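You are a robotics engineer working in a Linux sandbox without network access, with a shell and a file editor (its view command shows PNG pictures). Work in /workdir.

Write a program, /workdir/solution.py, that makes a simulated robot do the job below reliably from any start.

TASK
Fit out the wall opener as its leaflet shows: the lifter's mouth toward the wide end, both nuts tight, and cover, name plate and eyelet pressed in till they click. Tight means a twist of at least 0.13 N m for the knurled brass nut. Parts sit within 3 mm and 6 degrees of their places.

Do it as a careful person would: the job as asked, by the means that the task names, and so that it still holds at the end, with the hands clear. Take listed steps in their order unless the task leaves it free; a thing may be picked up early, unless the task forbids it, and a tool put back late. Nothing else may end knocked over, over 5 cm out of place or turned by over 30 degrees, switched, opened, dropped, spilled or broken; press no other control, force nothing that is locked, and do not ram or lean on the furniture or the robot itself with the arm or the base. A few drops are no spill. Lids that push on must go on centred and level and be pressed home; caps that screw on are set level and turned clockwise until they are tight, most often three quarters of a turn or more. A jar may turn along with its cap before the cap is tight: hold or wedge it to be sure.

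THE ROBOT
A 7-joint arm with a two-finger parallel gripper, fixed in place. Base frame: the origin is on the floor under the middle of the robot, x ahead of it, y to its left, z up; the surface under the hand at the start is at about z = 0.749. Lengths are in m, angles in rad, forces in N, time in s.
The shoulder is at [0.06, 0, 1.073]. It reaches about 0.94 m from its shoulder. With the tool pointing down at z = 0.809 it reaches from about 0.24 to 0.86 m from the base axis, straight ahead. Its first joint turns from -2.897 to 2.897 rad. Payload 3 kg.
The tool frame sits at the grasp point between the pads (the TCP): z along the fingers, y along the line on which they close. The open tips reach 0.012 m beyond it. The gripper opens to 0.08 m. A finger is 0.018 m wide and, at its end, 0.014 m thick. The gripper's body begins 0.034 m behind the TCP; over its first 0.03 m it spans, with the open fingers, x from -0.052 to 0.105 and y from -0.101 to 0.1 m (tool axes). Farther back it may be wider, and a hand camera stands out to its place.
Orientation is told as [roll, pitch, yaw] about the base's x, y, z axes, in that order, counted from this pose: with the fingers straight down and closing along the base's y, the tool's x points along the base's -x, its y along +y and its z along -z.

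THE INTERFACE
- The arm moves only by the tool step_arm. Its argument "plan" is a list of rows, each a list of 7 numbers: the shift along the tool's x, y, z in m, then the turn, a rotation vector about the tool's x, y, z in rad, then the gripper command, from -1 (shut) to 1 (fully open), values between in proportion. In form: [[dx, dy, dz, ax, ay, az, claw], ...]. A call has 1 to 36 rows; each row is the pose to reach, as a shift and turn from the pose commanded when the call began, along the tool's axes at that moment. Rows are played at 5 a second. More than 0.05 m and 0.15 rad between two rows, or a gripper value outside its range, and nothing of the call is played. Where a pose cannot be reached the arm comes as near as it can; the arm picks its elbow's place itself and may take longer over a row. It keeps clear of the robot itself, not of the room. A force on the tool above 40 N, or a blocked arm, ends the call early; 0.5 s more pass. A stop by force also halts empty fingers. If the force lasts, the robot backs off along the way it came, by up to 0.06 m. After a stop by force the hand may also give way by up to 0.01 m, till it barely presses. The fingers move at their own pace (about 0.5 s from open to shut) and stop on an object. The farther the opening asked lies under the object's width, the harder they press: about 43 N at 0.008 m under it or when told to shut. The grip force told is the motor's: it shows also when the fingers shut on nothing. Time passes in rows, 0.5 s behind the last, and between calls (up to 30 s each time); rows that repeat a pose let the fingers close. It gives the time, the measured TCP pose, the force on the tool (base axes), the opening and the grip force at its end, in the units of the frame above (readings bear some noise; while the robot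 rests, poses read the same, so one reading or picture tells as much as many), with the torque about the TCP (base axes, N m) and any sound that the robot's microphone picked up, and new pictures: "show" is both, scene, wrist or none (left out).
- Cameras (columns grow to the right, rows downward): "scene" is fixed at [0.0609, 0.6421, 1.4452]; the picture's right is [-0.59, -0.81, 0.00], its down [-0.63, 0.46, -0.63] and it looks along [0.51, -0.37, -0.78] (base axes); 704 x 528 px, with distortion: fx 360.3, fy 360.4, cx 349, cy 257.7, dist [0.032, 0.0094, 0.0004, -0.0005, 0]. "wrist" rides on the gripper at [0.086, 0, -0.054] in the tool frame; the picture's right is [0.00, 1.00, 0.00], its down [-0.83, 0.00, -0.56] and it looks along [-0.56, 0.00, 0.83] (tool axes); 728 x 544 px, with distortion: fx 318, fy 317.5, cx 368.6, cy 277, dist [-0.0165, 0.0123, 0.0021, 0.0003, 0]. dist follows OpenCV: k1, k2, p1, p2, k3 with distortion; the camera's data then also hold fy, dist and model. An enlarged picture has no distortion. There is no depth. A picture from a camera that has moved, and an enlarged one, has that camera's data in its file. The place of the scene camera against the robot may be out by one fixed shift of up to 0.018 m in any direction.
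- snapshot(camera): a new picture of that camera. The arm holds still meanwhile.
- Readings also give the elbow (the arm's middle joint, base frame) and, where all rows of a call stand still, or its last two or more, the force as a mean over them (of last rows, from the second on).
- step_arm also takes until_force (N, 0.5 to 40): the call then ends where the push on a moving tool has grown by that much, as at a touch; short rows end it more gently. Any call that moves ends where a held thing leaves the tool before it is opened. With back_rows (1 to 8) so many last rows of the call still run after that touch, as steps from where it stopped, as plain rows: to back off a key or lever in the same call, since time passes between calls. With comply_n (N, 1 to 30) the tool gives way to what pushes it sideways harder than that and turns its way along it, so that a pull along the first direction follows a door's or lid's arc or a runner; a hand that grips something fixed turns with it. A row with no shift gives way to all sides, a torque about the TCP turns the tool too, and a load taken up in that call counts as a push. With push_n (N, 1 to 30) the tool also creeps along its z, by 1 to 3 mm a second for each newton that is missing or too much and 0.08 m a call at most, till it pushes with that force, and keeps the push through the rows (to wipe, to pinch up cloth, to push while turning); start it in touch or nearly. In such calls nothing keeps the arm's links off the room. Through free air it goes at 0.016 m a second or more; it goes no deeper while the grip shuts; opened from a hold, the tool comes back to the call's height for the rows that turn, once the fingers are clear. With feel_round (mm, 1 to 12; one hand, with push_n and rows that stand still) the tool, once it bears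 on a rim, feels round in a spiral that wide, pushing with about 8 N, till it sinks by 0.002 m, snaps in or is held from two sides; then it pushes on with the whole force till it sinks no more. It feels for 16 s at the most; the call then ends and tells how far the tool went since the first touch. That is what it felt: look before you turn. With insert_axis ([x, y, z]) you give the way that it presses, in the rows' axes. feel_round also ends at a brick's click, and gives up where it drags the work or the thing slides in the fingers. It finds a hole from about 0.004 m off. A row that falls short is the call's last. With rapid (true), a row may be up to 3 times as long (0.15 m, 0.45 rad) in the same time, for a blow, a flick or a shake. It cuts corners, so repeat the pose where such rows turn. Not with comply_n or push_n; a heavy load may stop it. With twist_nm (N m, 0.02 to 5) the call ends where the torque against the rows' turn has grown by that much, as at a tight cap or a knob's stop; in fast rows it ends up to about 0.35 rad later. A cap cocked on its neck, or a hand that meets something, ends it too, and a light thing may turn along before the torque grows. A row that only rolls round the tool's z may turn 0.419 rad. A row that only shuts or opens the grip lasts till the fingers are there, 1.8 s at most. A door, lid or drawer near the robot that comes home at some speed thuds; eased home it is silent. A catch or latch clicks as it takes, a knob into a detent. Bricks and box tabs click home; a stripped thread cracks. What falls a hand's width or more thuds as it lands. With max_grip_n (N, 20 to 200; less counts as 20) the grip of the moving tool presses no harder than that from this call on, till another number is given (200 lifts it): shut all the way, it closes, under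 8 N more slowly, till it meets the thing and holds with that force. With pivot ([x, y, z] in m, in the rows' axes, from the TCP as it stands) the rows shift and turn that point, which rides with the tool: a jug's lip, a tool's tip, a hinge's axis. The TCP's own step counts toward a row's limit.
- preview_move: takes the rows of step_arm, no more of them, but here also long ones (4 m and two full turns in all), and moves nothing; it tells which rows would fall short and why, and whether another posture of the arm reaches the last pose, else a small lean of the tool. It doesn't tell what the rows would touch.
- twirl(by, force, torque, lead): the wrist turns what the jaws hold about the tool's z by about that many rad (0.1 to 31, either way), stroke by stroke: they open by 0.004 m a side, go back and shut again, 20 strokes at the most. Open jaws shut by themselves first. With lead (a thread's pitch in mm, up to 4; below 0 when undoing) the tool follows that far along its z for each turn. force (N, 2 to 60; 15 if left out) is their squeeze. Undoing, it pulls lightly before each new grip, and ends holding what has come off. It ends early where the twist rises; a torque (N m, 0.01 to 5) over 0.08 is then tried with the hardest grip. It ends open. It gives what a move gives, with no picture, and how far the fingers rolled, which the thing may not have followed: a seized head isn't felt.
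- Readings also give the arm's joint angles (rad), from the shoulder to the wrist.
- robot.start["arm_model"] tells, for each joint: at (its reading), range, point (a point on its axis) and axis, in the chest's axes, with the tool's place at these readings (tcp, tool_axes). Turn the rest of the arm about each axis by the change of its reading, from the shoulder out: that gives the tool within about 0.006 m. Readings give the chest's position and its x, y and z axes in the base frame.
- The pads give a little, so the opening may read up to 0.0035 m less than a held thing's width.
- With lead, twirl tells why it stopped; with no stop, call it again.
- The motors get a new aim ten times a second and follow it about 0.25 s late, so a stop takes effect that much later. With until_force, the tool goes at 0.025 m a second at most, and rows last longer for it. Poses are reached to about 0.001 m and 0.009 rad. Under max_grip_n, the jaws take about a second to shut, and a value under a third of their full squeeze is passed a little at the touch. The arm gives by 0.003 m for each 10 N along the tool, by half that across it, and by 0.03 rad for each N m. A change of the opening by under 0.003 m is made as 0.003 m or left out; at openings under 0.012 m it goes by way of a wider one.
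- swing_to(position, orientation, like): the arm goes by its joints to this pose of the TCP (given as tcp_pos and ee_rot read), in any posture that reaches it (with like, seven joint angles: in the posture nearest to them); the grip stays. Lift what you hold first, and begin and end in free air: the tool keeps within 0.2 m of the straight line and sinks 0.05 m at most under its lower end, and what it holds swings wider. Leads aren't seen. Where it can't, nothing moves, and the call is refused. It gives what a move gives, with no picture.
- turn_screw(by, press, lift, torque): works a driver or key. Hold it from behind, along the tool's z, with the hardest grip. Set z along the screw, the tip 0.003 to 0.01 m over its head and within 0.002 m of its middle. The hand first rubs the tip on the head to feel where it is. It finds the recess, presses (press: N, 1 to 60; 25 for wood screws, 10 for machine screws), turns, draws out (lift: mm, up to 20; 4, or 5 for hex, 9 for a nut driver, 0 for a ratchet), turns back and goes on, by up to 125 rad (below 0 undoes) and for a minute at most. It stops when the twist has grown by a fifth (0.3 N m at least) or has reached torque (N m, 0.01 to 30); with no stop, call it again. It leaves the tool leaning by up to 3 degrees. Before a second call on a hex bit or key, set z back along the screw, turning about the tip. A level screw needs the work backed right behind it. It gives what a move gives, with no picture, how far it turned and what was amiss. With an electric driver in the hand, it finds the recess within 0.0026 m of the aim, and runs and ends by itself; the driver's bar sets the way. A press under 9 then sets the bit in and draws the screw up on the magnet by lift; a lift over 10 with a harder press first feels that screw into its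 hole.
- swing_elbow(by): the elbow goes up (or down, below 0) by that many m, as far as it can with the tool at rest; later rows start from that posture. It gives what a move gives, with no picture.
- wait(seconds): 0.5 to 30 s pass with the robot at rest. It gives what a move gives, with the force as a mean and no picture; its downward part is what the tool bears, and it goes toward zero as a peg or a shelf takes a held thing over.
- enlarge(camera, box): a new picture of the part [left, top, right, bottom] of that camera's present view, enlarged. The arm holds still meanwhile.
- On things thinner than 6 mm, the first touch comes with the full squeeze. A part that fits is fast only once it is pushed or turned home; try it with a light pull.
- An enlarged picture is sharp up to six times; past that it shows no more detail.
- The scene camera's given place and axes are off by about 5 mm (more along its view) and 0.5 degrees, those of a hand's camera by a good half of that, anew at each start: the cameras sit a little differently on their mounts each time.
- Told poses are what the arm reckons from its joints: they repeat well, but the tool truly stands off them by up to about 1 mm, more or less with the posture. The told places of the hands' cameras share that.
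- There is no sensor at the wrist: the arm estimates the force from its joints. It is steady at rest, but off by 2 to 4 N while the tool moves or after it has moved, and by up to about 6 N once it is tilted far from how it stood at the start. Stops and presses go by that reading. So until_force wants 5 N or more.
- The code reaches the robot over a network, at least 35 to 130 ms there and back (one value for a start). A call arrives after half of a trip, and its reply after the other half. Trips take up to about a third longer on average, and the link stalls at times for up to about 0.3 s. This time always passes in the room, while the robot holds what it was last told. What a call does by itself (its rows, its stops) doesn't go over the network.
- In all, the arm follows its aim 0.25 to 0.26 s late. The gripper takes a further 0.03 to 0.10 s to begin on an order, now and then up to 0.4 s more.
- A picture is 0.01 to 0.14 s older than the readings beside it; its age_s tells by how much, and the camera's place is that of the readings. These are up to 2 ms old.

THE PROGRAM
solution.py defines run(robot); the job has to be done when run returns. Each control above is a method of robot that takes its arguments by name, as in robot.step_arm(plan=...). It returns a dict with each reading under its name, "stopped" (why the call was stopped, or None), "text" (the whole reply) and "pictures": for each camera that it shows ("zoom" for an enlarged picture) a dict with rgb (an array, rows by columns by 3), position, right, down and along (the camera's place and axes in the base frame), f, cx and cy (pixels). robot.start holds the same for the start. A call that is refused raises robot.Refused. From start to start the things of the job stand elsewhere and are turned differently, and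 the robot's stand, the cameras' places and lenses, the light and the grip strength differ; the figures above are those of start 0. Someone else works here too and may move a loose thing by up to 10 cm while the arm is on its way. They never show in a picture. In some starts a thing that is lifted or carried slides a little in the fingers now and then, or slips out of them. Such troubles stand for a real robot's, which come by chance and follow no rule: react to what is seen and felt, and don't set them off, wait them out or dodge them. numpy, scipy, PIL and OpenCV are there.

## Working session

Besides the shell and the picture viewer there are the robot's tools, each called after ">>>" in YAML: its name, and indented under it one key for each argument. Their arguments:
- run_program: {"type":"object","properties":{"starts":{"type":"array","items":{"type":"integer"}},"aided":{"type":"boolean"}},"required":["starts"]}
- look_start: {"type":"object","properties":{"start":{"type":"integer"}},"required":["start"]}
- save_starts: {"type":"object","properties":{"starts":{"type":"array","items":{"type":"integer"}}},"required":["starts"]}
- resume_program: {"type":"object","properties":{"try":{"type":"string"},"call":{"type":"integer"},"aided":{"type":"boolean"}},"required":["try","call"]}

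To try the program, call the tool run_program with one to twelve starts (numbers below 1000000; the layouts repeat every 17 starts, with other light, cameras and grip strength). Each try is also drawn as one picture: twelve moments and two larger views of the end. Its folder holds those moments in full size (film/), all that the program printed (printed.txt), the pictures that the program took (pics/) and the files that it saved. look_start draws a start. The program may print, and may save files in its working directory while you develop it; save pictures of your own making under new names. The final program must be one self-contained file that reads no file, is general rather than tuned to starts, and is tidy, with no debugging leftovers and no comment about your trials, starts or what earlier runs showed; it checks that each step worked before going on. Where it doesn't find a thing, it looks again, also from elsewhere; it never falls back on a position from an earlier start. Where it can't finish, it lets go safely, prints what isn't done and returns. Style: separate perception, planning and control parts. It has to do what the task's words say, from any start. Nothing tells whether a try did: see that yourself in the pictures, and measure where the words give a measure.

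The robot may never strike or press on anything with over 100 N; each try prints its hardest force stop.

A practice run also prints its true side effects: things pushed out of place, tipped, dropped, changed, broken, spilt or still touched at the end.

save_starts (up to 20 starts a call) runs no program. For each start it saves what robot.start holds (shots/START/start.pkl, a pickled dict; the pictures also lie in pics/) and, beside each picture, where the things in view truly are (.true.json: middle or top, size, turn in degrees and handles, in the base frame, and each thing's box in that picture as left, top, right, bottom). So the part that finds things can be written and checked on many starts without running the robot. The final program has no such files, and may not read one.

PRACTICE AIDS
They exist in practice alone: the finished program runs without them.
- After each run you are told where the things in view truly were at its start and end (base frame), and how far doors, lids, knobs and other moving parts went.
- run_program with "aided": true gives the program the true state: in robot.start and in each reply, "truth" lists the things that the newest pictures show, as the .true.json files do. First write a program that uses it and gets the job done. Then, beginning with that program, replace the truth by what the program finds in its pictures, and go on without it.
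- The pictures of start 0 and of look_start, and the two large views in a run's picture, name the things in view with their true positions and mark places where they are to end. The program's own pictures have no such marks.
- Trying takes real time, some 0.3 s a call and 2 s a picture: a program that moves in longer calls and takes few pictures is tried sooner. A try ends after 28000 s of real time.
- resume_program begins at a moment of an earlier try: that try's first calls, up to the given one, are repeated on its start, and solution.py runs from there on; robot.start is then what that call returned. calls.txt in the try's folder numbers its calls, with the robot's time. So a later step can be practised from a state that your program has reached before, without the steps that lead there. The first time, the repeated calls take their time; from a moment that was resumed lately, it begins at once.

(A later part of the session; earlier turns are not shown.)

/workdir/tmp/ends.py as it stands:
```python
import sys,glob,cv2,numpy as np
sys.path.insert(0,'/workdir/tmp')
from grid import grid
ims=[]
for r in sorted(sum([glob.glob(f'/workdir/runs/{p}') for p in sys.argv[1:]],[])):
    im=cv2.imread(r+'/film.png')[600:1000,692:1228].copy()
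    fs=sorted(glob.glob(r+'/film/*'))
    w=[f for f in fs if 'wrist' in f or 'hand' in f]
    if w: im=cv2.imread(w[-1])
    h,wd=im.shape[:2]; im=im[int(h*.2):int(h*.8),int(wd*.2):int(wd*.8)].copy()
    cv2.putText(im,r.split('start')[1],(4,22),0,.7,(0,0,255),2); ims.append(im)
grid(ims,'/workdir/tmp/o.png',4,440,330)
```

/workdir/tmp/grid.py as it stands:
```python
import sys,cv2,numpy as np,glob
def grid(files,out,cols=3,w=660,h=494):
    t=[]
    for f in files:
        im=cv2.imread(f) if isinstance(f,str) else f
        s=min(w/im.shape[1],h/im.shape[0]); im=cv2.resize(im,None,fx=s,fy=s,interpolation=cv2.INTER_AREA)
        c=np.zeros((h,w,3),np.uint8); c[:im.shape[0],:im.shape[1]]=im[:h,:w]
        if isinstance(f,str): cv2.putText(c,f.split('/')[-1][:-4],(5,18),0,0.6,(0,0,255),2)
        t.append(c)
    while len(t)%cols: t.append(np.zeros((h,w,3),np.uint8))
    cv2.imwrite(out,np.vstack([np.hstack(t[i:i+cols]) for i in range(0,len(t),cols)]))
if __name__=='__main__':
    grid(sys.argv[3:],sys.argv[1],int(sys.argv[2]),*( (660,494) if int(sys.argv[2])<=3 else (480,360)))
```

>>> run_program:
  starts: [328,329,330,331,332,333,334,335]

```text
start 328: the program ran to its end; ended at 862 s after 374 calls; force stops 0; side effects: none; picture: runs/065_start328/film.png
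truly, at the start (base frame, m): pot magnet middle [0.306, 0.406, 0.745], turned -86.0 degrees; hooded iron lifter middle [0.304, 0.52, 0.752], turned -65.0 degrees; walnut magnet cover middle [0.31, 0.349, 0.748], turned 126.0 degrees; green name plate middle [0.352, 0.626, 0.747], turned -55.0 degrees; brass hanging eyelet middle [0.388, 0.465, 0.748], turned 23.0 degrees; knurled brass nut middle [0.367, 0.412, 0.748], turned 69.0 degrees; knurled brass nut middle [0.395, 0.369, 0.748], turned -157.0 degrees; caddy end panel middle [0.385, 0.255, 0.808], turned 0.0 degrees; caddy cross divider middle [0.363, 0.21, 0.779], turned 0.0 degrees; caddy end panel middle [0.543, 0.21, 0.808], turned 0.0 degrees; caddy cross divider middle [0.565, 0.255, 0.779], turned 0.0 degrees; pine slat middle [0.45, 0.166, 0.758], turned -90.0 degrees; pine slat middle [0.45, 0.128, 0.758], turned -90.0 degrees; opener plaque middle [0.53, 0.51, 0.766], turned -90.0 degrees; pine slat middle [0.45, 0.091, 0.758], turned -90.0 degrees; walnut slat middle [0.45, 0.053, 0.758], turned -90.0 degrees
truly, at the end (base frame, m): hooded iron lifter middle [0.529, 0.546, 0.781], turned -91.0 degrees; walnut magnet cover middle [0.529, 0.457, 0.772], turned 114.0 degrees; green name plate middle [0.529, 0.401, 0.771], turned -90.0 degrees; brass hanging eyelet middle [0.529, 0.626, 0.769], turned 11.0 degrees; knurled brass nut middle [0.529, 0.581, 0.783], turned 61.0 degrees; knurled brass nut middle [0.529, 0.509, 0.783], turned 54.0 degrees; opener plaque middle [0.529, 0.509, 0.766], turned -90.0 degrees; caddy end panel middle [0.385, 0.255, 0.808], turned 0.0 degrees; caddy cross divider middle [0.565, 0.255, 0.779], turned 0.0 degrees; leaflet middle [0.789, 0.514, 0.873], turned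 -89.0 degrees; caddy end panel middle [0.543, 0.21, 0.808], turned 0.0 degrees; caddy cross divider middle [0.363, 0.21, 0.779], turned 0.0 degrees; pine slat middle [0.45, 0.166, 0.758], turned -90.0 degrees
The wall opener is fitted out.

start 329: the program ran to its end; ended at 859 s after 368 calls; force stops 0; side effects: none; picture: runs/065_start329/film.png
truly, at the start (base frame, m): pot magnet middle [0.498, 0.265, 0.745], turned -5.0 degrees; hooded iron lifter middle [0.424, 0.512, 0.752], turned -14.0 degrees; walnut magnet cover middle [0.481, 0.43, 0.748], turned 22.0 degrees; green name plate middle [0.395, 0.356, 0.747], turned -64.0 degrees; brass hanging eyelet middle [0.431, 0.611, 0.748], turned -132.0 degrees; knurled brass nut middle [0.501, 0.362, 0.748], turned 164.0 degrees; knurled brass nut middle [0.416, 0.299, 0.748], turned 92.0 degrees
truly, at the end (base frame, m): hooded iron lifter middle [0.63, 0.497, 0.781], turned -90.0 degrees; walnut magnet cover middle [0.629, 0.409, 0.772], turned 9.0 degrees; green name plate middle [0.629, 0.353, 0.771], turned -90.0 degrees; brass hanging eyelet middle [0.629, 0.578, 0.769], turned 179.0 degrees; knurled brass nut middle [0.629, 0.461, 0.783], turned 120.0 degrees; knurled brass nut middle [0.629, 0.533, 0.783], turned -124.0 degrees; opener plaque middle [0.629, 0.461, 0.766], turned -90.0 degrees; caddy end panel middle [0.485, 0.205, 0.808], turned 0.0 degrees; caddy cross divider middle [0.665, 0.205, 0.779], turned 0.0 degrees; leaflet middle [0.899, 0.46, 0.873], turned -90.0 degrees; caddy end panel middle [0.643, 0.16, 0.808], turned 0.0 degrees; caddy cross divider middle [0.463, 0.16, 0.779], turned 0.0 degrees; pine slat middle [0.55, 0.115, 0.758], turned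 -90.0 degrees
truly, parts that move: brown carton right bottom flap turns from 90 (shut) to 0 (open) degrees: -0 at the start, -0 to -0 on the way, -0 at the end; brown carton right wall turns from 90 (shut) to 0 (open) degrees: 2 at the start, 2 to 2 on the way, 2 at the end
The wall opener is fitted out.

start 330: the program ran to its end; ended at 1068 s after 450 calls; force stops 0; side effects: none; picture: runs/065_start330/film.png
truly, at the start (base frame, m): pot magnet middle [0.37, 0.729, 0.745], turned 66.0 degrees; hooded iron lifter middle [0.362, 0.642, 0.752], turned -163.0 degrees; walnut magnet cover middle [0.429, 0.405, 0.748], turned -172.0 degrees; green name plate middle [0.356, 0.546, 0.747], turned -93.0 degrees; brass hanging eyelet middle [0.461, 0.582, 0.748], turned -86.0 degrees; knurled brass nut middle [0.382, 0.476, 0.748], turned -164.0 degrees; knurled brass nut middle [0.353, 0.386, 0.748], turned 119.0 degrees; caddy end panel middle [0.435, 0.305, 0.808], turned 0.0 degrees; caddy cross divider middle [0.413, 0.26, 0.779], turned 0.0 degrees
truly, at the end (base frame, m): hooded iron lifter middle [0.58, 0.596, 0.781], turned -91.0 degrees; walnut magnet cover middle [0.579, 0.508, 0.772], turned 174.0 degrees; green name plate middle [0.579, 0.452, 0.771], turned -90.0 degrees; brass hanging eyelet middle [0.58, 0.677, 0.769], turned -16.0 degrees; knurled brass nut middle [0.58, 0.632, 0.783], turned 158.0 degrees; knurled brass nut middle [0.58, 0.56, 0.783], turned -115.0 degrees; opener plaque middle [0.58, 0.56, 0.766], turned -90.0 degrees; caddy end panel middle [0.435, 0.305, 0.808], turned 0.0 degrees; caddy cross divider middle [0.615, 0.305, 0.779], turned 0.0 degrees; leaflet middle [0.841, 0.56, 0.873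], turned -91.0 degrees; caddy end panel middle [0.593, 0.26, 0.808], turned 0.0 degrees; caddy cross divider middle [0.413, 0.26, 0.779], turned 0.0 degrees; pine slat middle [0.5, 0.215, 0.758], turned -90.0 degrees
truly, parts that move: brown carton right bottom flap turns from 90 (shut) to 0 (open) degrees: -0 at the start, -0 to -0 on the way, -0 at the end; brown carton right wall turns from 90 (shut) to 0 (open) degrees: 2 at the start, 2 to 2 on the way, 2 at the end; brown carton back bottom flap turns from 90 (shut) to 0 (open) degrees: 0 at the start, 0 to 0 on the way, 0 at the end
Setback: the cover is no longer where it was.
The wall opener is fitted out.

start 331: the program ran to its end; ended at 1009 s after 420 calls; force stops 2, the hardest at 40 N; side effects: none; picture: runs/065_start331/film.png
truly, at the start (base frame, m): pot magnet middle [0.459, 0.448, 0.745], turned -115.0 degrees; hooded iron lifter middle [0.465, 0.544, 0.752], turned -92.0 degrees; walnut magnet cover middle [0.408, 0.389, 0.748], turned -162.0 degrees; green name plate middle [0.496, 0.381, 0.747], turned -145.0 degrees; brass hanging eyelet middle [0.433, 0.681, 0.748], turned 23.0 degrees; knurled brass nut middle [0.478, 0.725, 0.748], turned -24.0 degrees; knurled brass nut middle [0.387, 0.461, 0.748], turned 47.0 degrees; caddy end panel middle [0.485, 0.305, 0.808], turned 0.0 degrees; caddy cross divider middle [0.463, 0.26, 0.779], turned 0.0 degrees
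truly, at the end (base frame, m): hooded iron lifter middle [0.631, 0.596, 0.781], turned -90.0 degrees; walnut magnet cover middle [0.63, 0.507, 0.772], turned -168.0 degrees; green name plate middle [0.63, 0.451, 0.771], turned -90.0 degrees; brass hanging eyelet middle [0.631, 0.676, 0.769], turned 82.0 degrees; knurled brass nut middle [0.63, 0.559, 0.783], turned -8.0 degrees; knurled brass nut middle [0.63, 0.631, 0.783], turned 140.0 degrees; opener plaque middle [0.63, 0.559, 0.766], turned -90.0 degrees; caddy end panel middle [0.485, 0.305, 0.808], turned 0.0 degrees; caddy cross divider middle [0.665, 0.305, 0.779], turned 0.0 degrees; leaflet middle [0.881, 0.562, 0.873], turned -92.0 degrees; caddy end panel middle [0.643, 0.26, 0.808], turned 0.0 degrees; caddy cross divider middle [0.463, 0.26, 0.779], turned 0.0 degrees; pine slat middle [0.55, 0.215, 0.758], turned -90.0 degrees
truly, parts that move: brown carton right bottom flap turns from 90 (shut) to 0 (open) degrees: -0 at the start, -0 to -0 on the way, -0 at the end; brown carton right wall turns from 90 (shut) to 0 (open) degrees: 2 at the start, 2 to 2 on the way, 2 at the end; brown carton back bottom flap turns from 90 (shut) to 0 (open) degrees: 0 at the start, 0 to 0 on the way, 0 at the end
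The wall opener is fitted out.

start 332: the program ran to its end; ended at 1014 s after 427 calls; force stops 0; side effects: none; picture: runs/065_start332/film.png
truly, at the start (base frame, m): pot magnet middle [0.351, 0.639, 0.745], turned -161.0 degrees; hooded iron lifter middle [0.346, 0.514, 0.752], turned -36.0 degrees; walnut magnet cover middle [0.381, 0.31, 0.748], turned -95.0 degrees; green name plate middle [0.314, 0.349, 0.747], turned -47.0 degrees; brass hanging eyelet middle [0.277, 0.599, 0.748], turned -155.0 degrees; knurled brass nut middle [0.377, 0.398, 0.748], turned 104.0 degrees; knurled brass nut middle [0.324, 0.257, 0.748], turned -147.0 degrees; caddy end panel middle [0.385, 0.205, 0.808], turned 0.0 degrees; opener plaque middle [0.53, 0.46, 0.766], turned -90.0 degrees; caddy cross divider middle [0.363, 0.16, 0.779], turned 0.0 degrees; caddy cross divider middle [0.565, 0.205, 0.779], turned 0.0 degrees; caddy end panel middle [0.543, 0.16, 0.808], turned 0.0 degrees; pine slat middle [0.45, 0.115, 0.758], turned -90.0 degrees; pine slat middle [0.45, 0.078, 0.758], turned -90.0 degrees; leaflet middle [0.783, 0.465, 0.873], turned -87.0 degrees; pine slat middle [0.45, 0.04, 0.758], turned -90.0 degrees
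truly, at the end (base frame, m): hooded iron lifter middle [0.529, 0.496, 0.781], turned -90.0 degrees; walnut magnet cover middle [0.529, 0.408, 0.772], turned -101.0 degrees; green name plate middle [0.529, 0.352, 0.771], turned -90.0 degrees; brass hanging eyelet middle [0.529, 0.577, 0.769], turned 175.0 degrees; knurled brass nut middle [0.529, 0.532, 0.783], turned 104.0 degrees; knurled brass nut middle [0.529, 0.46, 0.783], turned -176.0 degrees; opener plaque middle [0.529, 0.46, 0.766], turned -90.0 degrees; caddy end panel middle [0.385, 0.205, 0.808], turned 0.0 degrees; caddy cross divider middle [0.565, 0.205, 0.779], turned 0.0 degrees; leaflet middle [0.783, 0.465, 0.873], turned -87.0 degrees; caddy end panel middle [0.543, 0.16, 0.808], turned 0.0 degrees; caddy cross divider middle [0.363, 0.16, 0.779], turned 0.0 degrees; pine slat middle [0.45, 0.115, 0.758], turned -90.0 degrees
truly, parts that move: brown carton right bottom flap turns from 90 (shut) to 0 (open) degrees: -0 at the start, -0 to -0 on the way, -0 at the end; brown carton right wall turns from 90 (shut) to 0 (open) degrees: 2 at the start, 2 to 2 on the way, 2 at the end; brown carton back bottom flap turns from 90 (shut) to 0 (open) degrees: 0 at the start, 0 to 0 on the way, 0 at the end
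Setback: the magnet is no longer where it was.
The wall opener is fitted out.

start 333: the program ran to its end; ended at 1001 s after 410 calls; force stops 0; side effects: none; picture: runs/065_start333/film.png
truly, at the start (base frame, m): pot magnet middle [0.348, 0.312, 0.745], turned 39.0 degrees; hooded iron lifter middle [0.439, 0.695, 0.752], turned -135.0 degrees; walnut magnet cover middle [0.415, 0.384, 0.748], turned 62.0 degrees; green name plate middle [0.392, 0.581, 0.747], turned -111.0 degrees; brass hanging eyelet middle [0.386, 0.478, 0.748], turned 18.0 degrees; knurled brass nut middle [0.448, 0.517, 0.748], turned 109.0 degrees; knurled brass nut middle [0.454, 0.313, 0.748], turned 131.0 degrees; caddy end panel middle [0.435, 0.255, 0.808], turned 0.0 degrees; caddy end panel middle [0.593, 0.21, 0.808], turned 0.0 degrees; caddy cross divider middle [0.413, 0.21, 0.779], turned 0.0 degrees; caddy cross divider middle [0.615, 0.255, 0.779], turned 0.0 degrees; pine slat middle [0.5, 0.166, 0.758], turned -90.0 degrees; pine slat middle [0.5, 0.128, 0.758], turned -90.0 degrees; pine slat middle [0.5, 0.091, 0.758], turned -90.0 degrees; opener plaque middle [0.58, 0.51, 0.766], turned -90.0 degrees; walnut slat middle [0.5, 0.053, 0.758], turned -90.0 degrees
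truly, at the end (base frame, m): hooded iron lifter middle [0.58, 0.547, 0.781], turned -91.0 degrees; walnut magnet cover middle [0.579, 0.459, 0.772], turned 54.0 degrees; green name plate middle [0.579, 0.403, 0.771], turned -91.0 degrees; brass hanging eyelet middle [0.581, 0.628, 0.769], turned -44.0 degrees; knurled brass nut middle [0.58, 0.583, 0.783], turned 77.0 degrees; knurled brass nut middle [0.58, 0.511, 0.783], turned -57.0 degrees; opener plaque middle [0.58, 0.511, 0.766], turned -90.0 degrees; caddy end panel middle [0.435, 0.255, 0.808], turned 0.0 degrees; caddy cross divider middle [0.615, 0.255, 0.779], turned 0.0 degrees; caddy end panel middle [0.593, 0.21, 0.808], turned 0.0 degrees; leaflet middle [0.851, 0.511, 0.873], turned -88.0 degrees; caddy cross divider middle [0.413, 0.21, 0.779], turned 0.0 degrees; pine slat middle [0.5, 0.166, 0.758], turned -90.0 degrees
truly, parts that move: brown carton right bottom flap turns from 90 (shut) to 0 (open) degrees: -0 at the start, -0 to -0 on the way, -0 at the end; brown carton right wall turns from 90 (shut) to 0 (open) degrees: 2 at the start, 2 to 2 on the way, 2 at the end; brown carton right top flap turns from 90 (shut) to 0 (open) degrees: -0 at the start, -0 to -0 on the way, -0 at the end
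Setback: the cover slipped out of the fingers.
The wall opener is fitted out.

start 334: the program ran to its end; ended at 954 s after 400 calls; force stops 0; side effects: none; picture: runs/065_start334/film.png
truly, at the start (base frame, m): pot magnet middle [0.49, 0.28, 0.745], turned 3.0 degrees; hooded iron lifter middle [0.436, 0.626, 0.752], turned -175.0 degrees; walnut magnet cover middle [0.398, 0.357, 0.748], turned 51.0 degrees; green name plate middle [0.458, 0.441, 0.747], turned 135.0 degrees; brass hanging eyelet middle [0.573, 0.658, 0.748], turned -22.0 degrees; knurled brass nut middle [0.46, 0.355, 0.748], turned -169.0 degrees; knurled brass nut middle [0.475, 0.569, 0.748], turned 157.0 degrees; caddy end panel middle [0.485, 0.205, 0.808], turned 0.0 degrees
truly, at the end (base frame, m): hooded iron lifter middle [0.63, 0.497, 0.781], turned -91.0 degrees; walnut magnet cover middle [0.629, 0.409, 0.772], turned 42.0 degrees; green name plate middle [0.629, 0.353, 0.771], turned -91.0 degrees; brass hanging eyelet middle [0.631, 0.578, 0.769], turned -29.0 degrees; knurled brass nut middle [0.63, 0.461, 0.783], turned -174.0 degrees; knurled brass nut middle [0.63, 0.533, 0.783], turned 143.0 degrees; opener plaque middle [0.63, 0.461, 0.766], turned -90.0 degrees; caddy end panel middle [0.485, 0.205, 0.808], turned 0.0 degrees; caddy cross divider middle [0.665, 0.205, 0.779], turned 0.0 degrees; caddy end panel middle [0.643, 0.16, 0.808], turned 0.0 degrees; leaflet middle [0.899, 0.46, 0.873], turned -90.0 degrees; caddy cross divider middle [0.463, 0.16, 0.779], turned 0.0 degrees; pine slat middle [0.55, 0.116, 0.758], turned -90.0 degrees
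truly, parts that move: brown carton right wall turns from 90 (shut) to 0 (open) degrees: 2 at the start, 2 to 2 on the way, 2 at the end; brown carton right bottom flap turns from 90 (shut) to 0 (open) degrees: -0 at the start, -0 to -0 on the way, -0 at the end; brown carton back wall turns from 90 (shut) to 0 (open) degrees: 178 at the start, 178 to 178 on the way, 178 at the end; brown carton back bottom flap turns from 90 (shut) to 0 (open) degrees: 0 at the start, 0 to 0 on the way, 0 at the end
Setback: the magnet is no longer where it was.
The wall opener is fitted out.

start 335: the program ran to its end; ended at 914 s after 377 calls; force stops 0; side effects: none; picture: runs/065_start335/film.png
truly, at the start (base frame, m): pot magnet middle [0.531, 0.406, 0.745], turned 61.0 degrees; hooded iron lifter middle [0.326, 0.463, 0.752], turned 89.0 degrees; walnut magnet cover middle [0.551, 0.48, 0.748], turned -23.0 degrees; green name plate middle [0.248, 0.454, 0.747], turned 69.0 degrees; brass hanging eyelet middle [0.24, 0.565, 0.748], turned 107.0 degrees; knurled brass nut middle [0.478, 0.506, 0.748], turned 69.0 degrees; knurled brass nut middle [0.472, 0.459, 0.748], turned -39.0 degrees; blue fixings pack middle [0.12, 0.435, 0.755], turned -5.0 degrees; opener plaque middle [0.44, 0.63, 0.766], turned 0.0 degrees
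truly, at the end (base frame, m): hooded iron lifter middle [0.404, 0.631, 0.781], turned -1.0 degrees; walnut magnet cover middle [0.492, 0.629, 0.772], turned -12.0 degrees; green name plate middle [0.548, 0.629, 0.771], turned -1.0 degrees; brass hanging eyelet middle [0.323, 0.631, 0.769], turned 103.0 degrees; knurled brass nut middle [0.368, 0.63, 0.783], turned -25.0 degrees; knurled brass nut middle [0.44, 0.63, 0.783], turned -140.0 degrees; opener plaque middle [0.44, 0.63, 0.766], turned -1.0 degrees; leaflet middle [0.44, 0.899, 0.873], turned 0.0 degrees; caddy end panel middle [0.695, 0.485, 0.808], turned 90.0 degrees; caddy cross divider middle [0.695, 0.665, 0.779], turned 90.0 degrees; caddy end panel middle [0.74, 0.643, 0.808], turned 90.0 degrees; shipping label middle [0.06, 0.655, 0.815], turned 0.0 degrees; caddy cross divider middle [0.74, 0.463, 0.779], turned 90.0 degrees
truly, parts that move: brown carton right wall turns from 90 (shut) to 0 (open) degrees: 2 at the start, 2 to 2 on the way, 2 at the end; brown carton right bottom flap turns from 90 (shut) to 0 (open) degrees: -0 at the start, -0 to -0 on the way, -0 at the end; brown carton back bottom flap turns from 90 (shut) to 0 (open) degrees: 0 at the start, 0 to 0 on the way, 0 at the end; brown carton right top flap turns from 90 (shut) to 0 (open) degrees: -0 at the start, -0 to -0 on the way, -0 at the end; brown carton back wall turns from 90 (shut) to 0 (open) degrees: 178 at the start, 178 to 178 on the way, 178 at the end
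The wall opener is fitted out.
```

```bash
cd /workdir && md5sum solution.py && wc -l solution.py && python tmp/ends.py '065_*' && ls runs | tail -12 && cat runs/065_start331/printed.txt | tail -30
```

```text
2d2f108697d02282138139d5e8980281  solution.py
2167 solution.py
061_start325
062_start325
063_start325
064_start325
065_start328
065_start329
065_start330
065_start331
065_start332
065_start333
065_start334
065_start335
The wall opener is fitted out.
```

```bash
cd /workdir && grep -n -i -E "stop|force" runs/065_start331/calls.txt | head -30; wc -l runs/065_start331/calls.txt; head -20 runs/065_start331/calls.txt; ls runs/065_start331
```

```text
420 runs/065_start331/calls.txt
1 0.1 s snapshot
2 9.1 s swing_to
3 9.2 s enlarge
4 10.3 s swing_to
5 10.4 s snapshot
6 11.6 s step_arm
7 11.7 s snapshot
8 12.8 s step_arm
9 12.9 s snapshot
10 14.7 s swing_to
11 14.7 s snapshot
12 15.9 s step_arm
13 16.0 s snapshot
14 17.2 s step_arm
15 17.2 s snapshot
16 19.6 s swing_to
17 19.6 s snapshot
18 21.0 s step_arm
19 21.1 s snapshot
20 22.3 s step_arm
calls.txt
film
film.png
pics
printed.txt
solution.py
```

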